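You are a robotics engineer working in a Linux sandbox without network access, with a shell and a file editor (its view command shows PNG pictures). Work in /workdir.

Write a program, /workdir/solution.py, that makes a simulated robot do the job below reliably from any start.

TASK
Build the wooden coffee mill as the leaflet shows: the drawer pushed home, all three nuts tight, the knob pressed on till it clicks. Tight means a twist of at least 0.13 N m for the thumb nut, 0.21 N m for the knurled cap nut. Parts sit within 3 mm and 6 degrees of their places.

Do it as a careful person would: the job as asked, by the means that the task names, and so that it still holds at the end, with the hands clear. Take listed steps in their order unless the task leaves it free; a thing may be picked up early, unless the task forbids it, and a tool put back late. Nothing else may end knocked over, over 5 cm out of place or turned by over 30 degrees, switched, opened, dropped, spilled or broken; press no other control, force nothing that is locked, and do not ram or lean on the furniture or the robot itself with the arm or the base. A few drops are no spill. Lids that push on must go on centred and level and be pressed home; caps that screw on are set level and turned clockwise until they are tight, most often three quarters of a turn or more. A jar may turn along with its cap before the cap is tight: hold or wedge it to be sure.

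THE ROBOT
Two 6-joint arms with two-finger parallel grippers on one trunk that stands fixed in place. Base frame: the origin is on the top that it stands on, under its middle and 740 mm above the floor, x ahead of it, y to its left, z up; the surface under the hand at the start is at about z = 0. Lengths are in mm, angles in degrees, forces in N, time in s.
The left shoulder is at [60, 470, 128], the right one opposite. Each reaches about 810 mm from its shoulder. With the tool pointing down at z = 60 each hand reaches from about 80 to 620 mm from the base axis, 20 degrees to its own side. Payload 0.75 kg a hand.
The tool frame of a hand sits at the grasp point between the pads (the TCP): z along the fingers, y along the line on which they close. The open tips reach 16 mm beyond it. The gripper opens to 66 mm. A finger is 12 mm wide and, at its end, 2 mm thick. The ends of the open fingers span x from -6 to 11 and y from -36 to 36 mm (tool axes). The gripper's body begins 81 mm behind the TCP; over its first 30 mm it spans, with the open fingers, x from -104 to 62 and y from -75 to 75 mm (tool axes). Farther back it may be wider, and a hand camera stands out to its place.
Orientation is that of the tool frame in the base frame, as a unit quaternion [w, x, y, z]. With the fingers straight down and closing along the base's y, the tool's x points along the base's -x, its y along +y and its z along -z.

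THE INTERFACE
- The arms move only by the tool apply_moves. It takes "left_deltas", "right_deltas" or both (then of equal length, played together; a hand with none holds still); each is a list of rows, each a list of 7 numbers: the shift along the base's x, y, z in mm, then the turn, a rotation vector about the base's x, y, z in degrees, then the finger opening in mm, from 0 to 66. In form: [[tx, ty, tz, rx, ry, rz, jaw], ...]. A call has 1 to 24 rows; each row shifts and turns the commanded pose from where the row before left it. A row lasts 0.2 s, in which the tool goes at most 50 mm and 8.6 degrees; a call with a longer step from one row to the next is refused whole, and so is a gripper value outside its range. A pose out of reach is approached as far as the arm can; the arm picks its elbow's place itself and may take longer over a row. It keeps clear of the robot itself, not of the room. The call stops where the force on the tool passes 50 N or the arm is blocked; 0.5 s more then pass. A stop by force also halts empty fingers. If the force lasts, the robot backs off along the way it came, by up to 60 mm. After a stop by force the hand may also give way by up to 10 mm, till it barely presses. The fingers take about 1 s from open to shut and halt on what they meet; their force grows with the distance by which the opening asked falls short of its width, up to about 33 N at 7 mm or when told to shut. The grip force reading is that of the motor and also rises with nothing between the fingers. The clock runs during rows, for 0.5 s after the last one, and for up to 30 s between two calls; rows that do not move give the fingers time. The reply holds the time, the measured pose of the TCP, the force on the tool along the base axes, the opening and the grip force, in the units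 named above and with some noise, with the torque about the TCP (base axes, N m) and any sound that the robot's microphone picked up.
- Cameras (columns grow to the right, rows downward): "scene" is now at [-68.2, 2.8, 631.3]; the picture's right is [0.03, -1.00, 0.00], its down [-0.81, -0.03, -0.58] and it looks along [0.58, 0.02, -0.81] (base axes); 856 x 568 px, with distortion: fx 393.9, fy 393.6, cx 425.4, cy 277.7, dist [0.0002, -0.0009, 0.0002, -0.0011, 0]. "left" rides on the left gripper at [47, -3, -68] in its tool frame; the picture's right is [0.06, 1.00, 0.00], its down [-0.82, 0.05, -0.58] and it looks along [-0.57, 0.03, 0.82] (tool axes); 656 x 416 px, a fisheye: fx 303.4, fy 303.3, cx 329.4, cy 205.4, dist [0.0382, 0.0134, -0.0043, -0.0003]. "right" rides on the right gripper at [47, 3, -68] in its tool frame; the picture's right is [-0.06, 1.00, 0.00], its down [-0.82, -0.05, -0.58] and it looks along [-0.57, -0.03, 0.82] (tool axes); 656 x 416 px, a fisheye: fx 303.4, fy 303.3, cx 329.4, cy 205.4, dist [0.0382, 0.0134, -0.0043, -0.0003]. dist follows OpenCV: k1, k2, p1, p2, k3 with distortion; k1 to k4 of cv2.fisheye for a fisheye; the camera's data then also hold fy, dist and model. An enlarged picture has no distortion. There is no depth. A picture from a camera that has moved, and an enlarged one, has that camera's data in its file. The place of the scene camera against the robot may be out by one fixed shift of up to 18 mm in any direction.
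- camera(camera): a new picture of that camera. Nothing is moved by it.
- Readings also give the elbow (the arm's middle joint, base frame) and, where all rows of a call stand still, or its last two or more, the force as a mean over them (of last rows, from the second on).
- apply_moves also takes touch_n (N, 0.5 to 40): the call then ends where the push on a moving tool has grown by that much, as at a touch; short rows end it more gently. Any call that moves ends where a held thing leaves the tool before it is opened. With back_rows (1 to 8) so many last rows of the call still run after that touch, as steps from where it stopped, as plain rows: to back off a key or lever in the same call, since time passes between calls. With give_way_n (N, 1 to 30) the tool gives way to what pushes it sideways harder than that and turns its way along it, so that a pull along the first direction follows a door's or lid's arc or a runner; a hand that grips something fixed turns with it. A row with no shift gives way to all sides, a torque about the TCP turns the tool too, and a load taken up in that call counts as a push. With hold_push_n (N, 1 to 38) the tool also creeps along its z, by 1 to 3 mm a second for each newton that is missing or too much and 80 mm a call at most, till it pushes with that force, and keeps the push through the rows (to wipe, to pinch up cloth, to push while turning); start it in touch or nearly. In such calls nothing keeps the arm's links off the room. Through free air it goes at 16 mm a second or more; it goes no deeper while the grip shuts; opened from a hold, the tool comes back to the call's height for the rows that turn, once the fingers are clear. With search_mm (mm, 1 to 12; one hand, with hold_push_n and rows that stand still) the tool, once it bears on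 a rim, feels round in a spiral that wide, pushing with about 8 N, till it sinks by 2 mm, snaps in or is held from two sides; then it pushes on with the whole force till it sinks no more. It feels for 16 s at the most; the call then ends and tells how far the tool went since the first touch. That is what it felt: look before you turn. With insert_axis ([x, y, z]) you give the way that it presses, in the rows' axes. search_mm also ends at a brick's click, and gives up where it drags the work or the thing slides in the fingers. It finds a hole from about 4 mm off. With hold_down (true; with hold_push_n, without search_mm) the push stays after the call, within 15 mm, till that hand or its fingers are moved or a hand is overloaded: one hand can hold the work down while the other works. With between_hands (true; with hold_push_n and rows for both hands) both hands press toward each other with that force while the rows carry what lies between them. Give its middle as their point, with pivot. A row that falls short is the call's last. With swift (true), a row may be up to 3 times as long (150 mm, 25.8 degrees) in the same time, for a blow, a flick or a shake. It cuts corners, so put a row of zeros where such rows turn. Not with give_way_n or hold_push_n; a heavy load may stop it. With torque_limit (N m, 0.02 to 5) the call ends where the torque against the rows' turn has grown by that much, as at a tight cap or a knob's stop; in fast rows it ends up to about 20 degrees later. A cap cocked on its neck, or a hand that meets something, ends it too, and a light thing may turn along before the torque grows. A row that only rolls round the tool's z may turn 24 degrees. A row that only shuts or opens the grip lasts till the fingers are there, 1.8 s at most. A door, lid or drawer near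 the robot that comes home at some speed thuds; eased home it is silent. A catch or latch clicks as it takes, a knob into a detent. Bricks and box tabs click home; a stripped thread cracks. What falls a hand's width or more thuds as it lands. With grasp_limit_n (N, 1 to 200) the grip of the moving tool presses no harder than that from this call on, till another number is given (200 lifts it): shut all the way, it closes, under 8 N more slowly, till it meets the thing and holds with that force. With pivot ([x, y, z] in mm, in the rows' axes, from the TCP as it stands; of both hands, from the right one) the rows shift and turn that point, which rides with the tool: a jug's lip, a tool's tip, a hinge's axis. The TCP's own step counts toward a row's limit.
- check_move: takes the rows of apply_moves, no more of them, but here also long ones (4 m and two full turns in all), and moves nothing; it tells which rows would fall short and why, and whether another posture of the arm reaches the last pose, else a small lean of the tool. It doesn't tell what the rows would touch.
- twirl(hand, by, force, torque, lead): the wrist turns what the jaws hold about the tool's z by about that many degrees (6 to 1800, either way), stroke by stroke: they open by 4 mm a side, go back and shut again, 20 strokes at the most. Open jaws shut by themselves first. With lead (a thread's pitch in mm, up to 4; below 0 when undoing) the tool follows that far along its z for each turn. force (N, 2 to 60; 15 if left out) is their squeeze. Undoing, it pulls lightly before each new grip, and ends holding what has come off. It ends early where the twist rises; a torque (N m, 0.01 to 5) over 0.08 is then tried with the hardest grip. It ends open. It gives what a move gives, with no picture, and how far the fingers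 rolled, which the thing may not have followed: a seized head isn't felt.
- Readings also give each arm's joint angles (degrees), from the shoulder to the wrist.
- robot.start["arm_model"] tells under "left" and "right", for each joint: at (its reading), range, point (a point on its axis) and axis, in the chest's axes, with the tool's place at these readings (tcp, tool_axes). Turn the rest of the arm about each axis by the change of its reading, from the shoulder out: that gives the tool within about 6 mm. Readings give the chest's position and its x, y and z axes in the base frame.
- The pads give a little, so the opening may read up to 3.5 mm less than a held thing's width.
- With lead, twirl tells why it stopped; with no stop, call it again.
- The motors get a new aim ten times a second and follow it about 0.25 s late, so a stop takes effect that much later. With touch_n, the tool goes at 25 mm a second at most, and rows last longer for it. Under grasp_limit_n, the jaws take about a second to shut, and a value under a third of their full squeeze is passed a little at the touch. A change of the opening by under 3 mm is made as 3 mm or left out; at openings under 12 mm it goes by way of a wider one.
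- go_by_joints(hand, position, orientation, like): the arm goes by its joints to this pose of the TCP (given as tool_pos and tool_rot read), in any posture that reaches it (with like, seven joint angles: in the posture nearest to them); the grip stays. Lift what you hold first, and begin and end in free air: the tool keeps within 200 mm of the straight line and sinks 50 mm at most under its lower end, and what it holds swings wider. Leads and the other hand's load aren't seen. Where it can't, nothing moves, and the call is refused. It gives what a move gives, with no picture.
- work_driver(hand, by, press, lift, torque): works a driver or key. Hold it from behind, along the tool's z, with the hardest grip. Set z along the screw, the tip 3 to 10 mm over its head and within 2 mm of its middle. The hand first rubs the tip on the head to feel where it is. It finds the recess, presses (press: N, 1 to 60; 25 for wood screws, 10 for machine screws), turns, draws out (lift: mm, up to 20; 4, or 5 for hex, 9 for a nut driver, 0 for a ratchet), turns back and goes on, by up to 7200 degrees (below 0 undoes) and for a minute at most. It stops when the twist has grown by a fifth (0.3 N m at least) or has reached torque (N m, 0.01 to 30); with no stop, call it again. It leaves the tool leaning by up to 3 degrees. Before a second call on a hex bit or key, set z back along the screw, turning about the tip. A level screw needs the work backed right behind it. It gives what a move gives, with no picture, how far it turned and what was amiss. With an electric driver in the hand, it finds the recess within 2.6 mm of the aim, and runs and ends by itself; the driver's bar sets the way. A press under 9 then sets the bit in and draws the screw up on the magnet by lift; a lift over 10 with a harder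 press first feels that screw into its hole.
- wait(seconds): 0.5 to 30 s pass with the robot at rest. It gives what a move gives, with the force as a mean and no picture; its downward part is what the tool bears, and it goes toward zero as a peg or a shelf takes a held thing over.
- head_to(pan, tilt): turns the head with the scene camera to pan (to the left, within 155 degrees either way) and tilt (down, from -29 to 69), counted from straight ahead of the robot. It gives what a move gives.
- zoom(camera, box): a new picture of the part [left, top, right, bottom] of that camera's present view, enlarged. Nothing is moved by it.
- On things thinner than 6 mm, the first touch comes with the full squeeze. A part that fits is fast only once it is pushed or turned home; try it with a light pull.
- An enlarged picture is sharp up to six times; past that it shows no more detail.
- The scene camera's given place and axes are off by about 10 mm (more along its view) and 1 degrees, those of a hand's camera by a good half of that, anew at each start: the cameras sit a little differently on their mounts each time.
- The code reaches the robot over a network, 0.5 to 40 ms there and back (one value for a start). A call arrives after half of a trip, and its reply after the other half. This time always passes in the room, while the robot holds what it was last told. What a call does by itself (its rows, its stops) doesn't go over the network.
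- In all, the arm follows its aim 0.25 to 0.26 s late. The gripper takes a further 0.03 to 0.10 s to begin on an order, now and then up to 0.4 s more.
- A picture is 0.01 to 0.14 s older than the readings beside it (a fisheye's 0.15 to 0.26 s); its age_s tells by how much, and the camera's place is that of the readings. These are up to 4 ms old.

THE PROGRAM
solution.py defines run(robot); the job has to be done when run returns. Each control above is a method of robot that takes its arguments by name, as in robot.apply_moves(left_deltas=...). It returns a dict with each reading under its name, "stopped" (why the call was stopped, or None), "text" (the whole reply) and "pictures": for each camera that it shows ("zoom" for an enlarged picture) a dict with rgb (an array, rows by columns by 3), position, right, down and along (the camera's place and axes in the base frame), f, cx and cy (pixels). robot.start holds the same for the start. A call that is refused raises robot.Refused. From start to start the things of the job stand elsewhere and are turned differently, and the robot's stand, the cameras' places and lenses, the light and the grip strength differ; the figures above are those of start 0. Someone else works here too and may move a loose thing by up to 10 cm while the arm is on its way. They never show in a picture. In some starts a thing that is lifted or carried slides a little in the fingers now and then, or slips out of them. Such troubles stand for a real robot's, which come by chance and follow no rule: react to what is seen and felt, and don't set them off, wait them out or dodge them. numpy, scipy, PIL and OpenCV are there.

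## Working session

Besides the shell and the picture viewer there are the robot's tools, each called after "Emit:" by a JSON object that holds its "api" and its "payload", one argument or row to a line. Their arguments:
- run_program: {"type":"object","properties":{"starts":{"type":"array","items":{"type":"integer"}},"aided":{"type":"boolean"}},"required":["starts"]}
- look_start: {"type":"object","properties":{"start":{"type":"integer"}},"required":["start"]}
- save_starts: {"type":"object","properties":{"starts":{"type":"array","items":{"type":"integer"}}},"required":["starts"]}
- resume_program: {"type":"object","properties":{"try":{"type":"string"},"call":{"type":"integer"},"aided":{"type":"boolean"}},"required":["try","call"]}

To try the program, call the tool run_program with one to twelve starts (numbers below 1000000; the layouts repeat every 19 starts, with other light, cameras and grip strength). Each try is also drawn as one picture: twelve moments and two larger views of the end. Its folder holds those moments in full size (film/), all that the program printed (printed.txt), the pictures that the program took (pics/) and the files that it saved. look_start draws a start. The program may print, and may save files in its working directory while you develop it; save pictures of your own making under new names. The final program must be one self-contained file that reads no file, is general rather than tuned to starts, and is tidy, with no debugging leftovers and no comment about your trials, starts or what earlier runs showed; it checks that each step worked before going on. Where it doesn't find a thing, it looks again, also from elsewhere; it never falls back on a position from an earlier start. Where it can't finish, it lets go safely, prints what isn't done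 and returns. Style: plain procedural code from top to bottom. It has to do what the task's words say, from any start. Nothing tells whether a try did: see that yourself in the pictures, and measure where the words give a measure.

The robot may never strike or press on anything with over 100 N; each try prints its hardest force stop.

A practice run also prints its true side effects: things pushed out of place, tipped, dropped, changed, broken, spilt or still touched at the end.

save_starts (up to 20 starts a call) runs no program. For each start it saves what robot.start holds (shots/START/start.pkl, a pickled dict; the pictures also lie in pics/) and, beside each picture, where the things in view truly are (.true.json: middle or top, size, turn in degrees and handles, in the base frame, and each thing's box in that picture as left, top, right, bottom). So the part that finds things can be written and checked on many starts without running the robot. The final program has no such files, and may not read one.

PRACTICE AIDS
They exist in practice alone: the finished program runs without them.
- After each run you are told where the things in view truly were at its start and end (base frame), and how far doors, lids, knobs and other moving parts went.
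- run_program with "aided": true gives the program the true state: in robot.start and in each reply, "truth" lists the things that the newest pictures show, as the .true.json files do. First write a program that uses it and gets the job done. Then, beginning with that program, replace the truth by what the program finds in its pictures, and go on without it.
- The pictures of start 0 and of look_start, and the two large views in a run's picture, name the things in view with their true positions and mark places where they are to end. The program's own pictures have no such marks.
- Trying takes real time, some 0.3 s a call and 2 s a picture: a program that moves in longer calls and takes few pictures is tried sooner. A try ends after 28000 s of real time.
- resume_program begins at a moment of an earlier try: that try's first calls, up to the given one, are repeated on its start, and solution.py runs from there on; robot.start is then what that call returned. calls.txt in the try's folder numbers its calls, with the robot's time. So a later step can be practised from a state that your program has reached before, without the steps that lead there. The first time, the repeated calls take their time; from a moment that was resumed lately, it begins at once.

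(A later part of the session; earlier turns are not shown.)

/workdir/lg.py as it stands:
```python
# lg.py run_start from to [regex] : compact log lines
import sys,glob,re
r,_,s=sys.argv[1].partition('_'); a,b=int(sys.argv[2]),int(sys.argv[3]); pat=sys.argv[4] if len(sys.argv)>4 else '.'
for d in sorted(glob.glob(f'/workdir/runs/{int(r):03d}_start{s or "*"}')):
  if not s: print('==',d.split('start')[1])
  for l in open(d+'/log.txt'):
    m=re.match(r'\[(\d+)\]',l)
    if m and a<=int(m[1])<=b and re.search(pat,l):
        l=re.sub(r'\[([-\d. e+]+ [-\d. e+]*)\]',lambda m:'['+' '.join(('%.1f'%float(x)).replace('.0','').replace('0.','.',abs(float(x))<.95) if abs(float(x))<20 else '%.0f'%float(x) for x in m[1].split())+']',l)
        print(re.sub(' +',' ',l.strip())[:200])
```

Emit:
{"api": "run_program", "payload": {
  "starts": [33,39,40,41,42,43,44,47,48,49,50,51],
  "aided": true
}}

```text
start 33: the program ran to its end; ended at 1626 s after 951 calls; force stops 0; side effects: none; picture: runs/037_start33/film.png
truly, at the start (base frame, mm): mill case middle [214.0, 66.0, 72.0], turned -75.0 degrees; burr shaft middle [98.0, -50.0, 49.0], turned 147.0 degrees; ring burr middle [118.0, 252.0, 3.0], turned -175.0 degrees; mill hopper middle [257.0, 430.0, 19.0], turned 29.0 degrees; bearing bridge middle [3.0, 295.0, -1.0], turned -108.0 degrees; nylon collar middle [194.0, -265.0, 0.0], turned -140.0 degrees; notched wheel middle [225.0, -68.0, -2.0], turned 125.0 degrees; mill crank middle [308.0, -78.0, 6.0], turned 123.0 degrees; mill drawer middle [70.0, -158.0, 14.0], turned -102.0 degrees; thumb nut middle [163.0, 184.0, 0.0], turned -161.0 degrees; thumb nut middle [210.0, 268.0, 0.0], turned 146.0 degrees; knurled cap nut middle [344.0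, -230.0, 3.0], turned 150.0 degrees; crank knob middle [102.0, 168.0, 8.0], turned 176.0 degrees; shaft block middle [285.0, 201.0, 2.0], turned -79.0 degrees; leaflet middle [522.0, 135.0, 126.0], turned -73.0 degrees
truly, at the end (base frame, mm): mill case middle [230.0, 60.0, 72.0], turned -6.0 degrees; burr shaft middle [230.0, 60.0, 130.0], turned 106.0 degrees; ring burr middle [230.0, 60.0, 91.0], turned -9.0 degrees; mill hopper middle [230.0, 60.0, 99.0], turned -4.0 degrees; bearing bridge middle [230.0, 60.0, 135.0], turned -6.0 degrees; nylon collar middle [230.0, 60.0, 146.0], turned -118.0 degrees; notched wheel middle [230.0, 60.0, 157.0], turned -132.0 degrees; mill crank middle [253.0, 92.0, 175.0], turned 54.0 degrees; mill drawer middle [227.0, 36.0, 26.0], turned -6.0 degrees; thumb nut middle [280.0, 55.0, 146.0], turned 61.0 degrees; thumb nut middle [180.0, 66.0, 146.0], turned -147.0 degrees; knurled cap nut middle [230.0, 60.0, 185.0], turned -91.0 degrees; crank knob middle [277.0, 125.0, 191.0], turned 40.0 degrees; shaft block middle [285.0, 201.0, 2.0], turned -79.0 degrees; leaflet middle [522.0, 135.0, 126.0], turned -73.0 degrees
[69] survey off: ['case 6', 'leaflet 15', 'drawer 7', 'hopper 8', 'bridge 7', 'wheel 6', 'collar 6', 'thumb nut 1 6', 'thumb nut 2 7', 'ring 7', 'shaft 7', 'block 7', 'cap nut 7'] case [-5.59 -2.55 -0.5 ] 332 s
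[708] Trying again, as the cap nut is not where it was.
[951] END drawer [-0.5 -0.2 -0. ] yaw 0.0 tilt 0 @951
[951] real time 2966 {'go_by_joints': (44, 97), 'camera': (101, 107), 'apply_moves': (634, 1865), 'zoom': (168, 188), 'head_to': (4, 5)} began 16:06:53

start 39: the program ran to its end; ended at 1603 s after 954 calls; force stops 0; side effects: none; picture: runs/037_start39/film.png
truly, at the start (base frame, mm): mill case middle [301.0, -37.0, 73.0], turned -100.0 degrees; burr shaft middle [83.0, 108.0, 50.0], turned -167.0 degrees; ring burr middle [338.0, 248.0, 4.0], turned 170.0 degrees; mill hopper middle [478.0, 229.0, 20.0], turned -78.0 degrees; bearing bridge middle [165.0, -2.0, 0.0], turned 139.0 degrees; nylon collar middle [317.0, 94.0, 1.0], turned -74.0 degrees; notched wheel middle [156.0, -95.0, -1.0], turned 166.0 degrees; mill crank middle [259.0, -141.0, 7.0], turned -177.0 degrees; mill drawer middle [349.0, -273.0, 15.0], turned 1.0 degrees; thumb nut middle [574.0, 317.0, 1.0], turned -109.0 degrees; thumb nut middle [140.0, 198.0, 1.0], turned -82.0 degrees; knurled cap nut middle [134.0, -271.0, 4.0], turned 64.0 degrees; crank knob middle [212.0, -409.0, 9.0], turned 32.0 degrees; shaft block middle [423.0, 77.0, 3.0], turned -100.0 degrees; leaflet middle [544.0, -204.0, 127.0], turned -95.0 degrees
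truly, at the end (base frame, mm): mill case middle [196.0, -29.0, 73.0], turned -58.0 degrees; burr shaft middle [197.0, -29.0, 131.0], turned -180.0 degrees; ring burr middle [196.0, -29.0, 92.0], turned 126.0 degrees; mill hopper middle [197.0, -29.0, 100.0], turned 25.0 degrees; bearing bridge middle [196.0, -29.0, 135.0], turned 122.0 degrees; nylon collar middle [196.0, -29.0, 147.0], turned -97.0 degrees; notched wheel middle [197.0, -29.0, 158.0], turned 105.0 degrees; mill crank middle [237.0, -28.0, 176.0], turned 2.0 degrees; mill drawer middle [176.0, -42.0, 27.0], turned -57.0 degrees; thumb nut middle [223.0, -71.0, 147.0], turned 179.0 degrees; thumb nut middle [169.0, 13.0, 147.0], turned 10.0 degrees; knurled cap nut middle [197.0, -29.0, 186.0], turned -146.0 degrees; crank knob middle [277.0, -26.0, 191.0], turned -14.0 degrees; leaflet middle [544.0, -204.0, 127.0], turned -95.0 degrees
[77] survey off: ['leaflet 8'] case [ 0.05  0.17 -0.13] 386 s
[954] END drawer [ 0.4  0.2 -0. ] yaw 1.0 tilt 0 @954
[954] real time 3073 {'head_to': (8, 13), 'camera': (103, 105), 'apply_moves': (613, 1932), 'go_by_joints': (45, 107), 'zoom': (185, 210)} began 16:06:43

start 40: the program ran to its end; ended at 1557 s after 950 calls; force stops 0; side effects: none; picture: runs/037_start40/film.png
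truly, at the start (base frame, mm): mill case middle [353.0, 4.0, 73.0], turned -104.0 degrees; burr shaft middle [165.0, 131.0, 50.0], turned -166.0 degrees; ring burr middle [410.0, 223.0, 4.0], turned 71.0 degrees; mill hopper middle [357.0, 414.0, 20.0], turned 90.0 degrees; bearing bridge middle [154.0, -39.0, 0.0], turned 97.0 degrees; nylon collar middle [210.0, 58.0, 1.0], turned -100.0 degrees; notched wheel middle [513.0, 77.0, -1.0], turned -146.0 degrees; mill crank middle [339.0, -300.0, 7.0], turned 158.0 degrees; mill drawer middle [103.0, -203.0, 15.0], turned -112.0 degrees; thumb nut middle [534.0, 230.0, 1.0], turned 40.0 degrees; thumb nut middle [348.0, 243.0, 1.0], turned -163.0 degrees; knurled cap nut middle [534.0, -91.0, 4.0], turned -149.0 degrees; crank knob middle [231.0, -362.0, 9.0], turned -105.0 degrees; shaft block middle [431.0, 149.0, 3.0], turned -88.0 degrees; leaflet middle [671.0, 9.0, 127.0], turned -89.0 degrees
truly, at the end (base frame, mm): mill case middle [302.0, 100.0, 73.0], turned -14.0 degrees; burr shaft middle [302.0, 100.0, 131.0], turned 158.0 degrees; ring burr middle [302.0, 100.0, 92.0], turned 165.0 degrees; mill hopper middle [302.0, 101.0, 100.0], turned 173.0 degrees; bearing bridge middle [302.0, 100.0, 136.0], turned 166.0 degrees; nylon collar middle [302.0, 100.0, 147.0], turned -86.0 degrees; notched wheel middle [302.0, 100.0, 158.0], turned 173.0 degrees; mill crank middle [329.0, 130.0, 176.0], turned 47.0 degrees; mill drawer middle [295.0, 77.0, 27.0], turned -14.0 degrees; thumb nut middle [253.0, 112.0, 147.0], turned -178.0 degrees; thumb nut middle [350.0, 88.0, 147.0], turned -110.0 degrees; knurled cap nut middle [303.0, 101.0, 186.0], turned -7.0 degrees; crank knob middle [357.0, 159.0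, 191.0], turned 4.0 degrees; shaft block middle [431.0, 149.0, 3.0], turned -88.0 degrees
[76] survey off: ['leaflet 6'] case [-0.5   0.43  0.46] 354 s
[121] Trying again, as the drawer is not where it was.
[950] END drawer [-1.2 -0.  -0. ] yaw 0.0 tilt 0 @950
[950] real time 2965 {'zoom': (177, 203), 'go_by_joints': (43, 91), 'head_to': (5, 5), 'camera': (102, 106), 'apply_moves': (623, 1897)} began 16:06:43

start 41: the program ran to its end; ended at 1999 s after 1187 calls; force stops 0; side effects: none; picture: runs/037_start41/film.png
truly, at the start (base frame, mm): mill case middle [258.0, 25.0, 74.0], turned -90.0 degrees; burr shaft middle [417.0, 13.0, 52.0], turned 77.0 degrees; ring burr middle [237.0, 299.0, 5.0], turned -114.0 degrees; mill hopper middle [137.0, 293.0, 21.0], turned 180.0 degrees; bearing bridge middle [79.0, 187.0, 1.0], turned 23.0 degrees; nylon collar middle [334.0, -123.0, 2.0], turned -49.0 degrees; notched wheel middle [107.0, 61.0, 0.0], turned 146.0 degrees; mill crank middle [257.0, -133.0, 8.0], turned 82.0 degrees; mill drawer middle [71.0, -280.0, 16.0], turned -117.0 degrees; thumb nut middle [335.0, 352.0, 2.0], turned -8.0 degrees; thumb nut middle [448.0, 93.0, 2.0], turned 152.0 degrees; knurled cap nut middle [81.0, -39.0, 5.0], turned -59.0 degrees; crank knob middle [121.0, -104.0, 10.0], turned 164.0 degrees; shaft block middle [346.0, 171.0, 4.0], turned -80.0 degrees
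truly, at the end (base frame, mm): mill case middle [244.0, 60.0, 74.0], turned -33.0 degrees; burr shaft middle [244.0, 59.0, 132.0], turned 78.0 degrees; ring burr middle [244.0, 59.0, 93.0], turned 147.0 degrees; mill hopper middle [244.0, 59.0, 101.0], turned -116.0 degrees; bearing bridge middle [244.0, 59.0, 137.0], turned 147.0 degrees; nylon collar middle [244.0, 59.0, 148.0], turned -5.0 degrees; notched wheel middle [244.0, 59.0, 159.0], turned -155.0 degrees; mill crank middle [279.0, 77.0, 177.0], turned 27.0 degrees; mill drawer middle [232.0, 39.0, 28.0], turned -33.0 degrees; thumb nut middle [202.0, 87.0, 148.0], turned 113.0 degrees; thumb nut middle [286.0, 33.0, 148.0], turned -112.0 degrees; knurled cap nut middle [244.0, 59.0, 187.0], turned 139.0 degrees; crank knob middle [315.0, 95.0, 193.0], turned 7.0 degrees; shaft block middle [346.0, 171.0, 4.0], turned -80.0 degrees
[71] survey off: ['leaflet 11'] case [-1.74 -0.03  0.34] 357 s
[162] Trying again, as the case slipped from the fingers.
[258] Trying again, as the drawer is not where it was.
[1187] END drawer [ 1.4 -0.1  0. ] yaw 0.0 tilt 0 @1187
[1187] real time 3453 {'camera': (109, 111), 'zoom': (197, 215), 'go_by_joints': (64, 117), 'apply_moves': (812, 2155), 'head_to': (5, 5)} began 16:07:11

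start 42: the program ran to its end; ended at 1417 s after 890 calls; force stops 0; side effects: none; picture: runs/037_start42/film.png
truly, at the start (base frame, mm): mill case middle [283.0, 98.0, 70.0], turned -109.0 degrees; burr shaft middle [378.0, -143.0, 48.0], turned 95.0 degrees; ring burr middle [350.0, 287.0, 2.0], turned -151.0 degrees; mill hopper middle [502.0, 252.0, 17.0], turned 163.0 degrees; bearing bridge middle [88.0, 93.0, -3.0], turned -30.0 degrees; nylon collar middle [143.0, -343.0, -1.0], turned -37.0 degrees; notched wheel middle [94.0, -219.0, -3.0], turned -13.0 degrees; mill crank middle [316.0, -104.0, 5.0], turned 66.0 degrees; mill drawer middle [459.0, -283.0, 12.0], turned 57.0 degrees; thumb nut middle [512.0, 99.0, -1.0], turned -123.0 degrees; thumb nut middle [267.0, 303.0, -1.0], turned 131.0 degrees; knurled cap nut middle [330.0, -296.0, 2.0], turned -113.0 degrees; crank knob middle [156.0, -136.0, 6.0], turned 92.0 degrees; shaft block middle [443.0, 166.0, 0.0], turned -97.0 degrees; leaflet middle [657.0, 39.0, 125.0], turned -97.0 degrees
truly, at the end (base frame, mm): mill case middle [197.0, -60.0, 70.0], turned -65.0 degrees; burr shaft middle [197.0, -60.0, 128.0], turned 101.0 degrees; ring burr middle [197.0, -60.0, 90.0], turned 115.0 degrees; mill hopper middle [197.0, -60.0, 97.0], turned -103.0 degrees; bearing bridge middle [197.0, -61.0, 133.0], turned -66.0 degrees; nylon collar middle [197.0, -60.0, 144.0], turned 6.0 degrees; notched wheel middle [197.0, -60.0, 155.0], turned -84.0 degrees; mill crank middle [236.0, -64.0, 173.0], turned -5.0 degrees; mill drawer middle [175.0, -70.0, 24.0], turned -65.0 degrees; thumb nut middle [176.0, -15.0, 144.0], turned 94.0 degrees; thumb nut middle [217.0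, -105.0, 144.0], turned 174.0 degrees; knurled cap nut middle [197.0, -60.0, 183.0], turned 22.0 degrees; crank knob middle [276.0, -67.0, 189.0], turned 106.0 degrees; shaft block middle [443.0, 166.0, 0.0], turned -97.0 degrees
[78] survey off: [] case [ 2.36 -1.28  0.11] 430 s
[890] END drawer [-0.2 -0.2  0. ] yaw 0.0 tilt 0 @890
[890] real time 2796 {'head_to': (4, 5), 'camera': (92, 92), 'zoom': (175, 198), 'go_by_joints': (43, 81), 'apply_moves': (576, 1749)} began 16:06:54

start 43: the program ran to its end; ended at 1553 s after 926 calls; force stops 0; side effects: none; picture: runs/037_start43/film.png
truly, at the start (base frame, mm): mill case middle [253.0, 22.0, 72.0], turned -92.0 degrees; burr shaft middle [385.0, -27.0, 50.0], turned -30.0 degrees; ring burr middle [180.0, 262.0, 4.0], turned -159.0 degrees; mill hopper middle [310.0, 262.0, 19.0], turned -118.0 degrees; bearing bridge middle [362.0, 335.0, -1.0], turned -12.0 degrees; nylon collar middle [107.0, -90.0, 1.0], turned 6.0 degrees; notched wheel middle [307.0, -210.0, -1.0], turned -23.0 degrees; mill crank middle [132.0, -171.0, 7.0], turned 124.0 degrees; mill drawer middle [210.0, -282.0, 14.0], turned 174.0 degrees; thumb nut middle [149.0, 347.0, 1.0], turned -84.0 degrees; thumb nut middle [349.0, 125.0, 1.0], turned 92.0 degrees; knurled cap nut middle [389.0, -350.0, 4.0], turned -66.0 degrees; crank knob middle [326.0, -313.0, 8.0], turned 160.0 degrees; shaft block middle [401.0, 99.0, 21.0], turned -101.0 degrees; leaflet middle [581.0, -139.0, 127.0], turned -106.0 degrees
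truly, at the end (base frame, mm): mill case middle [200.0, 55.0, 72.0], turned 5.0 degrees; burr shaft middle [201.0, 55.0, 130.0], turned -3.0 degrees; ring burr middle [200.0, 55.0, 92.0], turned -175.0 degrees; mill hopper middle [200.0, 55.0, 99.0], turned -65.0 degrees; bearing bridge middle [200.0, 55.0, 135.0], turned 5.0 degrees; nylon collar middle [200.0, 55.0, 146.0], turned 10.0 degrees; notched wheel middle [200.0, 55.0, 157.0], turned 20.0 degrees; mill crank middle [217.0, 91.0, 175.0], turned 66.0 degrees; mill drawer middle [202.0, 30.0, 26.0], turned 4.0 degrees; thumb nut middle [250.0, 59.0, 146.0], turned 61.0 degrees; thumb nut middle [151.0, 51.0, 146.0], turned 121.0 degrees; knurled cap nut middle [201.0, 55.0, 185.0], turned 15.0 degrees; crank knob middle [233.0, 128.0, 191.0], turned -62.0 degrees; shaft block middle [401.0, 99.0, 21.0], turned -101.0 degrees; leaflet middle [581.0, -139.0, 127.0], turned -106.0 degrees
[98] survey off: ['leaflet 7', 'cap nut 9'] case [-2.13  0.44 -0.1 ] 567 s
[638] Trying again, as the crank is not where it was.
[926] END drawer [-0.2 -1.1  0. ] yaw -1.0 tilt 0 @926
[926] real time 3076 {'head_to': (5, 5), 'go_by_joints': (39, 83), 'zoom': (178, 205), 'camera': (101, 101), 'apply_moves': (603, 1933)} began 16:06:56

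start 44: the program ran to its end; ended at 1680 s after 1003 calls; force stops 0; side effects: none; picture: runs/037_start44/film.png
truly, at the start (base frame, mm): mill case middle [310.0, 79.0, 74.0], turned -99.0 degrees; burr shaft middle [451.0, 13.0, 52.0], turned -21.0 degrees; ring burr middle [465.0, 257.0, 6.0], turned 146.0 degrees; mill hopper middle [439.0, 436.0, 21.0], turned -38.0 degrees; bearing bridge middle [209.0, 417.0, 1.0], turned -120.0 degrees; nylon collar middle [142.0, 247.0, 3.0], turned 34.0 degrees; notched wheel middle [409.0, -205.0, 1.0], turned -142.0 degrees; mill crank middle [118.0, -15.0, 9.0], turned 60.0 degrees; mill drawer middle [178.0, -325.0, 16.0], turned -65.0 degrees; thumb nut middle [226.0, 178.0, 3.0], turned 0.0 degrees; thumb nut middle [273.0, 261.0, 3.0], turned 9.0 degrees; knurled cap nut middle [394.0, -39.0, 6.0], turned 120.0 degrees; crank knob middle [319.0, -74.0, 10.0], turned 148.0 degrees; shaft block middle [401.0, 189.0, 4.0], turned -104.0 degrees; leaflet middle [607.0, 56.0, 129.0], turned -103.0 degrees
truly, at the end (base frame, mm): mill case middle [309.0, 87.0, 74.0], turned -34.0 degrees; burr shaft middle [309.0, 86.0, 132.0], turned -42.0 degrees; ring burr middle [309.0, 86.0, 94.0], turned 145.0 degrees; mill hopper middle [309.0, 87.0, 101.0], turned 20.0 degrees; bearing bridge middle [309.0, 86.0, 137.0], turned 146.0 degrees; nylon collar middle [309.0, 86.0, 148.0], turned 46.0 degrees; notched wheel middle [309.0, 86.0, 159.0], turned -144.0 degrees; mill crank middle [345.0, 104.0, 177.0], turned 26.0 degrees; mill drawer middle [297.0, 66.0, 28.0], turned -34.0 degrees; thumb nut middle [351.0, 59.0, 148.0], turned -161.0 degrees; thumb nut middle [268.0, 115.0,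 148.0], turned 126.0 degrees; knurled cap nut middle [310.0, 86.0, 188.0], turned 106.0 degrees; crank knob middle [382.0, 121.0, 193.0], turned 27.0 degrees; shaft block middle [401.0, 189.0, 4.0], turned -104.0 degrees
[91] survey off: ['case 6', 'leaflet 14', 'drawer 8', 'hopper 7', 'crank 7', 'wheel 8', 'collar 6', 'knob 8', 'shaft 7', 'block 7', 'cap nut 6'] case [-6.26 -1.75 -0.67] 532 s
[138] Trying again, as the fingers do not get round the drawer.
[152] Trying again, as the fingers do not get round the drawer.
[193] Trying again, as the drawer slipped from the fingers.
[1003] END drawer [ 1.8 -0.1  0. ] yaw 0.0 tilt 0 @1003
[1003] real time 3239 {'zoom': (193, 225), 'apply_moves': (649, 2010), 'head_to': (5, 5), 'go_by_joints': (50, 96), 'camera': (106, 109)} began 16:06:42

start 47: the program ran to its end; ended at 1740 s after 1031 calls; force stops 0; side effects: none; picture: runs/037_start47/film.png
truly, at the start (base frame, mm): mill case middle [392.0, 51.0, 76.0], turned 171.0 degrees; burr shaft middle [208.0, 332.0, 53.0], turned -87.0 degrees; ring burr middle [314.0, 450.0, 7.0], turned -11.0 degrees; mill hopper middle [353.0, 314.0, 23.0], turned 166.0 degrees; bearing bridge middle [257.0, 227.0, 3.0], turned 170.0 degrees; nylon collar middle [146.0, 106.0, 4.0], turned 67.0 degrees; notched wheel middle [452.0, -217.0, 2.0], turned 36.0 degrees; mill crank middle [229.0, 81.0, 10.0], turned -35.0 degrees; mill drawer middle [71.0, -265.0, 18.0], turned 170.0 degrees; thumb nut middle [291.0, 518.0, 4.0], turned 13.0 degrees; thumb nut middle [73.0, 132.0, 4.0], turned 102.0 degrees; knurled cap nut middle [292.0, -216.0, 7.0], turned 141.0 degrees; crank knob middle [339.0, -67.0, 12.0], turned -97.0 degrees; shaft block middle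 [387.0, 188.0, 25.0], turned -89.0 degrees; leaflet middle [607.0, 37.0, 130.0], turned -90.0 degrees
truly, at the end (base frame, mm): mill case middle [170.0, -34.0, 76.0], turned 83.0 degrees; burr shaft middle [171.0, -33.0, 134.0], turned -101.0 degrees; ring burr middle [171.0, -34.0, 95.0], turned -98.0 degrees; mill hopper middle [171.0, -34.0, 103.0], turned -93.0 degrees; bearing bridge middle [171.0, -34.0, 139.0], turned 83.0 degrees; nylon collar middle [171.0, -34.0, 150.0], turned 89.0 degrees; notched wheel middle [171.0, -34.0, 161.0], turned 105.0 degrees; mill crank middle [139.0, -10.0, 179.0], turned 143.0 degrees; mill drawer middle [194.0, -36.0, 30.0], turned 83.0 degrees; thumb nut middle [164.0, -83.0, 150.0], turned -152.0 degrees; thumb nut middle [177.0, 16.0, 150.0], turned -118.0 degrees; knurled cap nut middle [171.0, -33.0, 189.0], turned -112.0 degrees; crank knob middle [107.0, 14.0, 195.0], turned 148.0 degrees; shaft block middle [387.0, 188.0, 25.0], turned -89.0 degrees
[84] survey off: ['leaflet 7', 'hopper 6', 'thumb nut 1 7', 'ring 6'] case [-2.94  4.16  0.17] 403 s
[749] Trying again, as the crank slipped from the fingers.
[1031] END drawer [ 0.9 -0.1  0. ] yaw 0.0 tilt 0 @1031
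[1031] real time 3179 {'zoom': (183, 207), 'apply_moves': (675, 2071), 'head_to': (13, 23), 'camera': (110, 115), 'go_by_joints': (50, 109)} began 16:07:10

start 48: the program ran to its end; ended at 1553 s after 939 calls; force stops 0; side effects: none; picture: runs/037_start48/film.png
truly, at the start (base frame, mm): mill case middle [193.0, -47.0, 76.0], turned 76.0 degrees; burr shaft middle [232.0, 91.0, 54.0], turned 86.0 degrees; ring burr middle [426.0, -20.0, 7.0], turned -87.0 degrees; mill hopper middle [380.0, 266.0, 23.0], turned 154.0 degrees; bearing bridge middle [102.0, 219.0, 3.0], turned 105.0 degrees; nylon collar middle [344.0, -29.0, 4.0], turned -71.0 degrees; notched wheel middle [300.0, 104.0, 2.0], turned 150.0 degrees; mill crank middle [321.0, -252.0, 10.0], turned -165.0 degrees; mill drawer middle [171.0, -256.0, 18.0], turned -106.0 degrees; thumb nut middle [353.0, 23.0, 4.0], turned -173.0 degrees; thumb nut middle [215.0, 183.0, 4.0], turned -17.0 degrees; knurled cap nut middle [510.0, -290.0, 7.0], turned 146.0 degrees; crank knob middle [285.0, -335.0, 12.0], turned -141.0 degrees; shaft block middle [392.0, 105.0, 25.0], turned -88.0 degrees; leaflet middle [583.0, -27.0, 130.0], turned -84.0 degrees
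truly, at the end (base frame, mm): mill case middle [160.0, -28.0, 76.0], turned 61.0 degrees; burr shaft middle [160.0, -28.0, 134.0], turned 38.0 degrees; ring burr middle [160.0, -28.0, 95.0], turned -117.0 degrees; mill hopper middle [159.0, -28.0, 103.0], turned -125.0 degrees; bearing bridge middle [160.0, -28.0, 139.0], turned 62.0 degrees; nylon collar middle [160.0, -28.0, 150.0], turned -46.0 degrees; notched wheel middle [160.0, -28.0, 161.0], turned 88.0 degrees; mill crank middle [139.0, 7.0, 179.0], turned 121.0 degrees; mill drawer middle [181.0, -39.0, 30.0], turned 61.0 degrees; thumb nut middle [136.0, -72.0, 150.0], turned 60.0 degrees; thumb nut middle [184.0, 16.0, 150.0], turned 88.0 degrees; knurled cap nut middle [159.0, -27.0, 189.0], turned -5.0 degrees; crank knob middle [118.0, 42.0, 194.0], turned 105.0 degrees; shaft block middle [392.0, 105.0, 25.0], turned -88.0 degrees
[77] survey off: ['leaflet 7'] case [ 3.77 -1.2  -0.48] 422 s
[194] Trying again, as the ring is not where it was.
[349] Trying again, as the thumb nut 1 slipped from the fingers.
[372] Trying again, as the thumb nut 1 slipped from the fingers.
[939] END thumb nut- [-0.1 -0.3  0. ] yaw 0.0 tilt 180 @939 knob [ 0.9  1.4 -0.6] yaw 0.0 tilt 1 @939 drawer [0.6 0.3 0. ] yaw 0.0 tilt 0 @939
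[939] real time 2992 {'camera': (104, 108), 'head_to': (7, 7), 'apply_moves': (602, 1872), 'zoom': (183, 208), 'go_by_joints': (43, 89)} began 16:07:12

start 49: the program ran to its end; ended at 1499 s after 904 calls; force stops 0; side effects: none; picture: runs/037_start49/film.png
truly, at the start (base frame, mm): mill case middle [219.0, 46.0, 71.0], turned -120.0 degrees; burr shaft middle [262.0, -89.0, 57.0], turned 121.0 degrees; ring burr middle [527.0, 184.0, 2.0], turned 119.0 degrees; mill hopper middle [525.0, 317.0, 18.0], turned 161.0 degrees; bearing bridge middle [373.0, 200.0, -2.0], turned -41.0 degrees; nylon collar middle [226.0, -196.0, -1.0], turned 76.0 degrees; notched wheel middle [266.0, -99.0, -3.0], turned 58.0 degrees; mill crank middle [260.0, -310.0, 5.0], turned 92.0 degrees; mill drawer middle [34.0, -131.0, 13.0], turned -123.0 degrees; thumb nut middle [228.0, 416.0, -1.0], turned -21.0 degrees; thumb nut middle [432.0, 36.0, -1.0], turned -2.0 degrees; knurled cap nut middle [159.0, -109.0, 2.0], turned -169.0 degrees; crank knob middle [122.0, 114.0, 7.0], turned -75.0 degrees; shaft block middle [373.0, 112.0, 20.0], turned -120.0 degrees
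truly, at the end (base frame, mm): mill case middle [182.0, 38.0, 71.0], turned -137.0 degrees; burr shaft middle [182.0, 39.0, 129.0], turned 159.0 degrees; ring burr middle [182.0, 39.0, 90.0], turned 43.0 degrees; mill hopper middle [182.0, 38.0, 98.0], turned 84.0 degrees; bearing bridge middle [181.0, 39.0, 134.0], turned -137.0 degrees; nylon collar middle [181.0, 39.0, 145.0], turned 81.0 degrees; notched wheel middle [182.0, 39.0, 156.0], turned 81.0 degrees; mill crank middle [191.0, 0.0, 174.0], turned -76.0 degrees; mill drawer middle [166.0, 56.0, 25.0], turned -137.0 degrees; thumb nut middle [145.0, 4.0, 145.0], turned 38.0 degrees; thumb nut middle [218.0, 73.0, 145.0], turned 123.0 degrees; knurled cap nut middle [182.0, 38.0, 184.0], turned -108.0 degrees; crank knob middle [200.0, -39.0, 190.0], turned 133.0 degrees; shaft block middle [373.0, 112.0, 20.0], turned -120.0 degrees; leaflet middle [508.0, -117.0, 125.0], turned -121.0 degrees
[75] survey off: ['leaflet 12', 'hopper 7', 'ring 6', 'shaft 9'] case [-0.01  2.36  0.4 ] 400 s
[904] END drawer [-0.6 -0.1  0. ] yaw 0.0 tilt 0 @904
[904] real time 2948 {'head_to': (4, 5), 'apply_moves': (591, 1871), 'zoom': (171, 195), 'go_by_joints': (42, 95), 'camera': (96, 96)} began 16:06:56

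start 50: the program ran to its end; ended at 1492 s after 908 calls; force stops 0; side effects: none; picture: runs/037_start50/film.png
truly, at the start (base frame, mm): mill case middle [255.0, 41.0, 77.0], turned -100.0 degrees; burr shaft middle [376.0, 171.0, 55.0], turned 175.0 degrees; ring burr middle [93.0, 135.0, 9.0], turned -148.0 degrees; mill hopper middle [270.0, 284.0, 24.0], turned 121.0 degrees; bearing bridge middle [155.0, 230.0, 4.0], turned -94.0 degrees; nylon collar middle [395.0, 102.0, 6.0], turned -12.0 degrees; notched wheel middle [404.0, 5.0, 4.0], turned -167.0 degrees; mill crank middle [254.0, -190.0, 12.0], turned 124.0 degrees; mill drawer middle [281.0, -327.0, 19.0], turned 104.0 degrees; thumb nut middle [7.0, 104.0, 6.0], turned -145.0 degrees; thumb nut middle [135.0, 337.0, 6.0], turned 28.0 degrees; knurled cap nut middle [56.0, 65.0, 9.0], turned -58.0 degrees; crank knob middle [413.0, -171.0, 13.0], turned 92.0 degrees; shaft block middle [314.0, 186.0, 7.0], turned -87.0 degrees; leaflet middle [538.0, 116.0, 132.0], turned -84.0 degrees
truly, at the end (base frame, mm): mill case middle [197.0, 42.0, 77.0], turned -29.0 degrees; burr shaft middle [197.0, 42.0, 135.0], turned 148.0 degrees; ring burr middle [197.0, 42.0, 97.0], turned 150.0 degrees; mill hopper middle [198.0, 42.0, 104.0], turned -29.0 degrees; bearing bridge middle [196.0, 42.0, 140.0], turned -29.0 degrees; nylon collar middle [196.0, 42.0, 152.0], turned -37.0 degrees; notched wheel middle [196.0, 42.0, 163.0], turned 152.0 degrees; mill crank middle [231.0, 62.0, 181.0], turned 30.0 degrees; mill drawer middle [185.0, 21.0, 31.0], turned -29.0 degrees; thumb nut middle [153.0, 66.0, 152.0], turned -144.0 degrees; thumb nut middle [241.0, 18.0, 152.0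], turned 136.0 degrees; knurled cap nut middle [197.0, 42.0, 191.0], turned 31.0 degrees; crank knob middle [266.0, 82.0, 196.0], turned 16.0 degrees; shaft block middle [314.0, 186.0, 7.0], turned -87.0 degrees; leaflet middle [538.0, 116.0, 132.0], turned -84.0 degrees
[77] survey off: ['leaflet 9'] case [-1.28 -0.11 -0.5 ] 410 s
[908] END drawer [-0.3 -0.2  0. ] yaw 0.0 tilt 0 @908
[908] real time 2883 {'apply_moves': (594, 1823), 'go_by_joints': (42, 92), 'camera': (98, 98), 'head_to': (4, 5), 'zoom': (170, 192)} began 16:07:09

start 51: the program ran to its end; ended at 1719 s after 1025 calls; force stops 0; side effects: none; picture: runs/037_start51/film.png
truly, at the start (base frame, mm): mill case middle [351.0, -136.0, 72.0], turned -98.0 degrees; burr shaft middle [157.0, -209.0, 49.0], turned -136.0 degrees; ring burr middle [479.0, -179.0, 3.0], turned 106.0 degrees; mill hopper middle [458.0, 65.0, 19.0], turned -11.0 degrees; bearing bridge middle [168.0, -1.0, -1.0], turned -20.0 degrees; nylon collar middle [364.0, -37.0, 0.0], turned 113.0 degrees; notched wheel middle [219.0, -76.0, -2.0], turned -93.0 degrees; mill crank middle [330.0, -311.0, 6.0], turned -166.0 degrees; mill drawer middle [253.0, -463.0, 14.0], turned 54.0 degrees; thumb nut middle [254.0, 112.0, 0.0], turned -112.0 degrees; thumb nut middle [267.0, 49.0, 0.0], turned 172.0 degrees; knurled cap nut middle [427.0, -359.0, 3.0], turned 146.0 degrees; crank knob middle [488.0, -98.0, 8.0], turned 33.0 degrees; shaft block middle [436.0, -17.0, 2.0], turned -96.0 degrees; leaflet middle [651.0, -95.0, 126.0], turned -101.0 degrees
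truly, at the end (base frame, mm): mill case middle [304.0, -139.0, 72.0], turned -118.0 degrees; burr shaft middle [304.0, -139.0, 130.0], turned 174.0 degrees; ring burr middle [304.0, -139.0, 91.0], turned 62.0 degrees; mill hopper middle [304.0, -139.0, 99.0], turned 101.0 degrees; bearing bridge middle [304.0, -139.0, 134.0], turned 62.0 degrees; nylon collar middle [304.0, -139.0, 146.0], turned 28.0 degrees; notched wheel middle [304.0, -139.0, 157.0], turned -162.0 degrees; mill crank middle [325.0, -172.0, 175.0], turned -58.0 degrees; mill drawer middle [283.0, -127.0, 26.0], turned -118.0 degrees; thumb nut middle [281.0, -184.0, 146.0], turned -43.0 degrees; thumb nut middle [328.0, -95.0, 146.0], turned -121.0 degrees; knurled cap nut middle [304.0, -139.0, 185.0], turned -103.0 degrees; crank knob middle [347.0, -207.0, 191.0], turned 180.0 degrees
[160] survey off: ['leaflet 10'] case [-4.41  0.74 -0.43] 929 s
[416] Trying again, as the thumb nut 1 is not where it was.
[1025] END drawer [-0.7 -0.2  0. ] yaw 0.0 tilt 0 @1025
[1025] real time 3418 {'apply_moves': (627, 1976), 'head_to': (17, 34), 'camera': (119, 118), 'zoom': (220, 277), 'go_by_joints': (42, 103)} began 16:06:43
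```

```bash
cd /workdir; sed -n 1,58p src/c_parts.py; python3 lg.py 37_48 320 520 'PRINT|twists|=====|relay|SEAT|FIT_AT|TEXT|nut \['
```

```text
# ---------------------------------------------------------------- the mill's parts, the other things, the hand
# A part's own frame lies on its axis, at its underside, as it sits in the mill. The case's front faces its -y.

def plain(body, bore=0.0):
    """A solid whose edges don't show, but for those of a bore within this radius."""
    return dict(body, edges=body['edges'][np.hypot(*body['edges'][:, :2].T) < bore], plain=True)


POSTS = (-50, 50)
CRANK_ARM = 80.0
KNOB_HEIGHT = 38.2
CASE_WALLS = [(-60, -56), (-30.6, -56), (-28.8, -53), (-28.8, 40), (28.8, 40), (28.8, -53), (30.6, -56), (60, -56),
              (60, 56), (-60, 56)]
COGS = polygon([18, 18, 15.9, 15.9], 10, -4.5)
SHAPES = {
    'case': [box(-68, 68, -64, 64, 0, 12, spacing=2, fillet=3.5), prism(CASE_WALLS, 12, 50, spacing=2),
             box(-60, 60, -56, 56, 50, 74, spacing=2), box(-63, 63, -59, 59, 74, 80, spacing=2, fillet=2.5),
             box(-25, 25, -56.3, -56, 56, 68, spacing=2),
             lathe([(4.2, 80), (26.9, 80), (26.9, 96), (24.8, 96), (23.3, 94), (23.3, 88), (5.4, 88), (4.2, 86.8)],
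                   spacing=1.5)]
    + [lathe([(0, 80), (5.9, 80), (5.9, 136, 1), (2.9, 136), (2.9, 154.7), (1.6, 156), (0, 156)], flat(x, 0, 0))
       for x in POSTS],
    'drawer': [prism(rectangle(-28, 28, 0, 94), 0, 36.2, holes=[rectangle(-24.3, 24.3, 3.5, 90.3)], fillet=1.2,
                     spacing=1.5),
               plain(box(-27, 27, 1, 93, 0, 4, spacing=3)), box(-29, 29, -8, 0, 0, 40.2, fillet=1.5, spacing=1.5),
               lathe([(0, 8), (5.8, 8), (5.8, 16.7), (9.7, 19, 0.6), (9.7, 30.1, 1.5), (0, 30.1)],
                     pose((0, 0, 20.3), (90, 0, 0)))],
    'shaft': [lathe([(0, 0), (4, 0), (4, 7), (15, 7), (8, 25), (6, 25), (6, 87.6), (5.55, 88.1), (0, 88.1)]),
              prism(polygon([4.68], 6, 30), 86, 100.1, bevel=0.84, spacing=0.7),
              lathe([(0, 100), (2.95, 100), (2.95, 109.6), (1.6, 111), (0, 111)], spacing=0.7)],
    'ring': [lathe([(16, 0), (22.95, 0), (22.95, 18.9), (17.95, 18.9), (12.75, 11.85)])]
    + [box(-3.85, 3.85, a, b, 0.75, 6.6, fillet=0.5, spacing=0.5) for a, b in ((22, 26.6), (-26.6, -22))],
    'hopper': [lathe([(27.45, 0), (30.8, 0), (30.8, 19.4), (38.8, 29.3), (38.8, 49.3, 0.8), (35.6, 49.3), (35.6, 29.4),
                      (27.45, 19.3)], spacing=1.5)],
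    'bridge': [lathe([(6.3, 0), (12.95, 0, 0.8), (12.95, 10.1, 0.8), (6.3, 10.1)])]
    + [lathe([(3.5, 0), (9.95, 0, 0.8), (9.95, 10.1, 0.8), (3.5, 10.1)], flat(x, 0, 0)) for x in POSTS]
    + [box(a, b, -6.7, 6.7, 0, 9.7, fillet=0.8) for a, b in ((-44, -9), (9, 44))],
    'thumb nut': [prism(polygon([11.5, 11.18, 10.83, 11.18], 12), 0, 13.1, bevel=0.5, spacing=0.7),
                  plain(lathe([(3.23, 0), (5, 0), (5, 13.1), (3.23, 13.1)], spacing=0.5), 4)],
    'collar': [lathe([(6.4, 1), (7.4, 0), (9.9, 0), (10.4, 0.5), (10.4, 12.5), (9.9, 13), (7.4, 13), (6.4, 12)],
                     spacing=0.7)],
    'wheel': [prism(COGS, 0, 9, holes=[COGS * 0.36], bevel=0.5, spacing=0.7)],
    'crank': [lathe([(6, 0, 1), (10.95, 0, 1), (10.95, 13.2, 1), (6, 13.2, 1)]),
              plain(prism(polygon([7.5], 6, 30), 0, 13.2, holes=[polygon([4.85], 6, 30)], spacing=0.7), 5.2),
              box(10, 78, -5.85, 5.85, 0.5, 8.9, fillet=1.5),
              lathe([(0, 0.3), (9.9, 0.3, 1), (9.9, 9, 1), (3.5, 9), (3.5, 24.2), (2.5, 25.2), (0, 25.2)],
                    flat(CRANK_ARM, 0, 0), spacing=0.7)],
    'cap nut': [prism(polygon([12.1, 11.78, 11.4, 11.78], 12), 0, 11, bevel=0.5, spacing=0.7),
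                lathe([(0, 11), (11.15, 11), (9.15, 15.9, SMOOTH), (3.9, 19.3, SMOOTH), (0, 19.4)], spacing=0.7)],
    'knob': [lathe([(3.8, 17), (3.8, 1), (4.8, 0), (11.8, 0), (12.4, 0.6), (12.4, 18), (14.8, 25.2, 3), (14.8, 32.1),
                    (8.9, 38.2), (0, 38.2), (0, 17)])],
    'block': [lathe([(4.4, 0), (27.8, 0, 0.5), (27.8, 16, 0.5), (4.4, 16)], spacing=1.5)],
    'leaflet': [box(-222, 222, -10, 312, -5, 0, at=pose(turn=(63, 0, 0)), spacing=4)],
}

# The straight edges of the finger on the tool's +y side, with its pad at y = 0.
FINGER_EDGES = np.array([
    [(7.65, -0.11, 16.25), (-2.23, -0.11, 15.8)], [(7.65, -0.11, 16.25), (15.09, 4.05, -23.44)],
[336] ===== thumb nut 1 1.5005723841433393e-05 right pitch 0.0
[347] TEXT stopped in row 5 (right hand): the held thing left the tool; the commanded pose is now the measured one
[349] PRINT Trying again, as the thumb nut 1 slipped from the fingers.
[358] FIT_AT scene thumb nut [302 -88] 0.53 [298 -86 .7] 0
[358] ===== thumb nut 1 0.0008413552961668262 right pitch 0.0
[370] TEXT heard: thud | stopped in row 7 (right hand): the held thing left the tool; the commanded pose is now the measured one
[372] PRINT Trying again, as the thumb nut 1 slipped from the fingers.
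[381] FIT_AT scene thumb nut [320 -92] 0.43 [314 -93 .6] 0
[381] ===== thumb nut 1 9.824404984378736e-05 right pitch 0.0
[425] nut [.7 1.2 5.4 -1.2 .4 7.2]
[431] nut [.7 1.1 4.4 -1.2 .6 -8.5]
[437] nut [.7 1.2 3.7 -1.3 .3 7.4]
[443] nut [.6 1.2 3.2 -1.4 .6 -7.8]
[452] nut [.7 1.3 2 -1.3 .2 6.4]
[459] nut [.7 1.2 .9 -1.3 .2 21]
[463] TEXT stopped in row 5 (right hand): the torque grew by the amount asked; the commanded pose is now the measured one
[469] nut [.6 1.2 .6 -1.2 .6 -7.7]
[472] nut [.8 .9 .1 -1 .7 -7.6]
[476] twists [0 39]
[487] SEAT thumb nut 1 0.31 [-.8 -.9 2.5 .4 -.4 17.2]
[490] SEAT drawer 0.32 [.3 .3 .1 .2 .4 0]
[490] ===== thumb nut 2 0.0002456929564965375 left pitch 0.0
```

```bash
cd /workdir && python3 lg.py 37_44 120 215 | cut -c1-170
```

```text
[121] move left 3 cmd [0 0 0] got [-.1 .1 .2] at [304 97 106] F [-4.7 6.8 -3.9] gap 61.0
[122] move left 13 cmd [21 -12.1 86] got [21 -12.8 88] at [326 84 194] F [-11.7 14.4 -7] gap 61.0
[123] move left 8 cmd [-64 79 41] got [-62 78 36] at [264 162 230] F [5.5 -9 3.3] gap 61.0
[124] move left 3 cmd [0 0 0] got [.2 .2 .1] at [264 162 230] F [3.1 -5.9 1.9] gap 66.0
[125] fit mix share 0.33 moved [3.5 -3.1 -.1 .2 .1 -7.2] 3.8s
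[125] fit mix share 0.33 moved [3.5 -3.1 -.1 .2 .1 -7.2] 8.0s
[125] slid [1.9 -4.3 -.1 .2 .1 -9.4] pitch 15.0
[125] ===== drawer 5.162830307202149 right pitch 8.000000000000114
[126] move left 11 cmd [53 314 -5.5] got [56 307 -.8] at [320 469 229] F [8 -.3 2.8] gap 66.0
[127] move right 10 cmd [-176 140 -147] got [-173 132 -144] at [147 -339 86] F [4 4.7 2.6] gap 66.0
[128] fit drawer share 0.33 moved [1.2 1.1 3.2 -.3 .1 .1] 0.8s
[129] move right 3 cmd [5 2.9 -23] got [5.3 4.1 -22] at [152 -335 64] F [.2 1.3 4.9] gap 66.0
[130] fit drawer share 0.30 moved [-.1 -.2 .1 -.1 -.1 -.1] 0.9s
[131] move right 5 cmd [.7 .2 -12.1] got [1.5 -.3 -12.8] at [154 -335 51] F [-1 .7 5.8] gap 66.0
[132] TEXT right hand out of reach, approached as far as the arm can: row 3 (row 3: the arm would meet the robot's body; short by 3.0 mm and 0.0 degrees)
[134] move right 5 cmd [.1 1.6 -12] got [.1 .4 -3.8] at [154 -335 47] F [-2.3 -1.3 -2.9] gap 66.0
[135] TEXT right hand out of reach, approached as far as the arm can: row 4 (row 4: the arm would meet the robot's body; short by 3.0 mm and 0.0 degrees)
[137] move right 5 cmd [-.5 -1.4 -14.8] got [.5 .6 -2.8] at [155 -334 44] F [-2 -.7 -4.2] gap 66.0
[138] PRINT Trying again, as the fingers do not get round the drawer.
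[138] CHECKPOINT failed resume at 138 277.5
[139] move right 8 cmd [-6.3 -1.2 56] got [-5.2 -3.1 52] at [149 -337 96] F [.3 2.1 -7.3] gap 66.0
[140] move right 10 cmd [178 -144 133] got [172 -135 134] at [321 -472 230] F [-5.4 .5 -5.9] gap 66.0
[141] move left 12 cmd [-51 -322 4.4] got [-53 -309 1.9] at [267 161 231] F [-4.8 6.8 -3.3] gap 66.0
[142] fit mix share 0.32 moved [.3 .1 -.1 .3 0 -.1] 3.5s
[142] fit mix share 0.32 moved [.3 .1 -.1 .3 0 -.1] 7.8s
[143] move left 12 cmd [48 323 -4.2] got [51 308 .9] at [318 468 232] F [7.4 -.7 2.5] gap 66.0
[144] move right 11 cmd [-216 164 -100] got [-206 161 -94] at [115 -312 136] F [3.1 7.9 .9] gap 66.0
[145] fit drawer share 0.33 moved [.5 .4 -2 .8 .1 .1] 0.9s
[145] ===== drawer 7.714274897132083 right pitch 8.000000000000114
[146] move right 5 cmd [38 -24 -48] got [34 -26 -49] at [149 -337 87] F [2.3 6 2] gap 66.0
[147] fit drawer share 0.40 moved [.1 -0 1 -.3 -.5 .1] 0.8s
[148] move right 3 cmd [2.5 1.5 -25] got [2.9 .6 -23] at [152 -337 64] F [-.7 .5 6.5] gap 66.0
[149] fit drawer share 0.34 moved [-.3 -.1 -.2 -.1 -0 -.1] 0.4s
[150] move right 5 cmd [.7 2 -12] got [.8 3 -11.9] at [153 -334 52] F [.5 -.3 5.6] gap 66.0
[151] move right 5 cmd [1.7 -.6 -12] got [.3 -.2 -2.3] at [153 -334 49] F [.5 .4 5] gap 66.0
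[152] PRINT Trying again, as the fingers do not get round the drawer.
[152] CHECKPOINT failed resume at 152 307.2
[153] move right 8 cmd [-7.3 -1.8 56] got [-6.5 -2.5 53] at [146 -337 102] F [2.8 1.5 -7.3] gap 66.0
[154] move right 10 cmd [180 -144 128] got [173 -132 128] at [319 -468 229] F [-5.9 -1.1 -5.6] gap 66.0
[155] move left 12 cmd [-48 -323 4.2] got [-51 -310 .4] at [267 159 232] F [-4 6.9 -4.1] gap 66.0
[156] fit mix share 0.33 moved [.1 -.2 0 .2 0 -0] 3.2s
[156] fit mix share 0.33 moved [.1 -.2 .1 .2 0 -0] 5.7s
[157] move left 12 cmd [48 323 -4.2] got [54 310 -2.6] at [321 469 229] F [8 -.7 2.1] gap 66.0
[158] move right 11 cmd [-216 164 -101] got [-206 157 -93] at [114 -312 136] F [2.5 8.3 .5] gap 66.0
[159] fit drawer share 0.36 moved [-.3 -.1 -.6 .6 .3 .1] 0.8s
[159] relay drawer 11.610848075547757 3.037374462470447 ['right'] [177 -273 0] 0.0
[160] move right 6 cmd [65 -14.3 -53] got [60 -13.5 -51] at [174 -325 85] F [-.8 .4 4] gap 66.0
[161] fit drawer share 0.36 moved [-.3 -0 .5 -.4 .1 .1] 1.7s
[162] move right 3 cmd [-6 -2.2 -23] got [-5 -3 -22] at [168 -328 63] F [1 .1 5.3] gap 66.0
[163] fit drawer share 0.37 moved [-.2 -.2 -.1 -.2 -0 -.1] 1.3s
[164] move right 5 cmd [-2.9 -1.3 -11.7] got [-2.9 .1 -12.2] at [166 -328 51] F [1.9 1.3 4.9] gap 66.0
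[165] move right 5 cmd [-3.8 -1.8 -11.3] got [-3.9 -2.5 -11.7] at [162 -331 39] F [1.6 .8 5] gap 66.0
[166] move right 5 cmd [-1.6 -.8 -8.5] got [-1.1 -1 -8.1] at [161 -332 31] F [1.6 -.2 4.4] gap 66.0
[167] move right 4 cmd [-1.2 -.1 -2.8] got [-1.3 -.2 -2.1] at [159 -332 29] F [2.7 -.1 4.6] gap 66.0
[168] move right 3 cmd [.1 -.3 -1.9] got [-.1 .1 -2.5] at [159 -332 26] F [.5 -.6 4.3] gap 66.0
[169] move right 3 cmd [0 0 0] got [-0 .2 -.4] at [159 -332 26] F [.8 .6 6.4] gap 54.8 {'grasp_limit_n': 200}
[170] move right 5 cmd [4.3 4 33] got [.6 .1 27] at [160 -331 53] F [.2 0 -8.7] gap 54.8
[171] fit drawer share 0.36 moved [.1 .2 .4 -0 -.1 -0] 0.6s
[172] move right 12 cmd [12.6 76 -6.7] got [19.8 79 -.7] at [180 -252 52] F [.2 1.6 4.7] gap 54.8
[173] move right 5 cmd [-1.3 -1.9 -12] got [-2.2 -2.7 -11.5] at [177 -255 41] F [.1 1.6 3.9] gap 54.8
[174] move right 5 cmd [.9 .8 -11.2] got [.2 .8 -11.7] at [178 -254 29] F [.5 .9 4.8] gap 54.8
[175] move right 4 cmd [1 .4 -2.8] got [-.3 -1 -3] at [177 -255 26] F [-1.4 -1.8 6] gap 54.8
[176] move right 3 cmd [1 .4 -1.4] got [.7 .5 -.2] at [178 -254 26] F [-1.9 -.7 11.1] gap 54.8
[178] move right 3 cmd [0 0 0] got [0 0 0] at [178 -254 26] F [-.1 1.1 .2] gap 64.8
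[179] move right 7 cmd [1.1 13.6 46] got [2.3 12.7 40] at [180 -242 66] F [.4 -.6 -7.5] gap 64.8
[179] ===== drawer 0.45643157688569885 right pitch 8.000000000000114
[180] move right 6 cmd [-1.8 -30 18.2] got [-3.1 -25 21] at [177 -267 88] F [4.3 7.7 1.3] gap 64.8
[181] fit drawer share 0.37 moved [.4 .3 -1.2 -.2 -.2 0] 0.3s
[182] move right 3 cmd [-.4 3.4 -27] got [-.1 4.1 -23] at [177 -263 64] F [.6 .3 5.2] gap 64.8
[183] fit drawer share 0.35 moved [-.2 0 -.2 .1 -0 -.1] 1.4s
[184] move right 5 cmd [-.3 1.3 -12] got [-.2 .7 -12] at [177 -262 52] F [0 1.2 4.9] gap 64.8
[185] move right 5 cmd [.7 1.8 -11.9] got [1.1 1.7 -11] at [178 -260 41] F [.9 1 5.6] gap 64.8
[186] move right 5 cmd [-.3 1.2 -9.6] got [0 1.9 -9.1] at [178 -258 32] F [.6 .5 5.3] gap 64.8
[187] move right 4 cmd [.5 -.7 -3.2] got [-2.1 -1.2 -5.6] at [176 -260 26] F [-.9 -.9 3] gap 64.8
[188] move right 3 cmd [0 0 0] got [.5 .5 .3] at [176 -259 27] F [-.5 1 7.9] gap 54.8 {'grasp_limit_n': 200}
[189] move right 5 cmd [3.1 4.6 35] got [.7 -1.6 28] at [177 -261 54] F [.2 1.3 -8.7] gap 54.8
[190] fit drawer share 0.40 moved [-1.4 .6 1.3 -.1 .1 -.6] 1.8s
[191] STOPPED apply_moves stopped in row 6 (right hand): the held thing left the tool; the commanded pose is now the measured one
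[191] TEXT stopped in row 6 (right hand): the held thing left the tool; the commanded pose is now the measured one
[193] PRINT Trying again, as the drawer slipped from the fingers.
[193] CHECKPOINT failed resume at 193 376.2
[194] fit drawer share 0.03 moved [-1.4 5.9 2.3 -.3 .3 -1] 0.8s
[195] fit drawer share 0.07 moved [-13.8 -32 14.7 -55 44 3] 1.6s
[196] move right 14 cmd [151 -350 170] got [145 -339 165] at [320 -469 229] F [1.9 1.2 -6.2] gap 0.0
[197] move left 12 cmd [-51 -321 4] got [-54 -311 3.4] at [266 158 233] F [-3.3 6.6 -3.8] gap 66.0
[198] fit mix share 0.33 moved [.3 .5 .1 .4 -.1 .2] 3.4s
[198] fit mix share 0.33 moved [.3 .5 .1 .4 -.1 .2] 4.6s
[199] move left 12 cmd [48 323 -4.4] got [55 311 -3.8] at [321 469 229] F [8.6 -.2 2.4] gap 66.0
[202] fit drawer share 0.49 moved [-15.9 11.7 -2.5 .1 .4 -28] 4.7s
[202] FIT_AT scene drawer [188 -175] 0.49 [172 -195 -2.5] 0
[202] aside drawer 0.22547577250791034 ['right']
[203] move right 12 cmd [-147 296 -154] got [-142 287 -145] at [178 -181 83] F [-.4 0 3.9] gap 66.0
[204] fit drawer share 0.33 moved [.2 .9 1.7 -.6 -0 .1] 0.6s
[205] move right 3 cmd [2.6 1.1 -21] got [2.5 2.7 -19.8] at [180 -178 64] F [.3 2.1 5.4] gap 66.0
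[206] fit drawer share 0.32 moved [-.2 -.2 .5 -.1 -.1 .1] 0.9s
[207] move right 5 cmd [-1.1 -1.6 -12.1] got [-.1 -2.1 -11.5] at [180 -180 52] F [.9 1.1 5.3] gap 66.0
[208] move right 5 cmd [-1.6 .7 -12] got [-1.9 .9 -11.6] at [178 -180 41] F [.6 2.1 4.6] gap 66.0
[209] move right 5 cmd [2 -1.1 -9.1] got [2.3 -1.1 -9.1] at [181 -181 31] F [.4 2.8 5.4] gap 66.0
[210] move right 4 cmd [-2 .6 -3] got [-1.9 .2 -2.7] at [179 -180 29] F [1.3 .2 4.1] gap 66.0
[211] move right 2 cmd [2 2.8 .8] got [-.6 -.2 -1.8] at [178 -181 27] F [-3.5 -4.1 2.1] gap 66.0
[212] move right 3 cmd [0 0 0] got [.2 .5 -0] at [178 -180 27] F [-3.4 -5.5 1.4] gap 54.8 {'grasp_limit_n': 200}
[213] move right 5 cmd [1.1 2.8 36] got [.7 -.1 26] at [179 -180 53] F [-1.4 .2 -9] gap 54.8
[214] fit drawer share 0.38 moved [-.6 .3 -.2 .2 -.5 -.3] 0.5s
[215] move right 5 cmd [-30 -37 -12.2] got [-28 -33 .6] at [151 -213 54] F [1.3 1.2 5.1] gap 54.8
```

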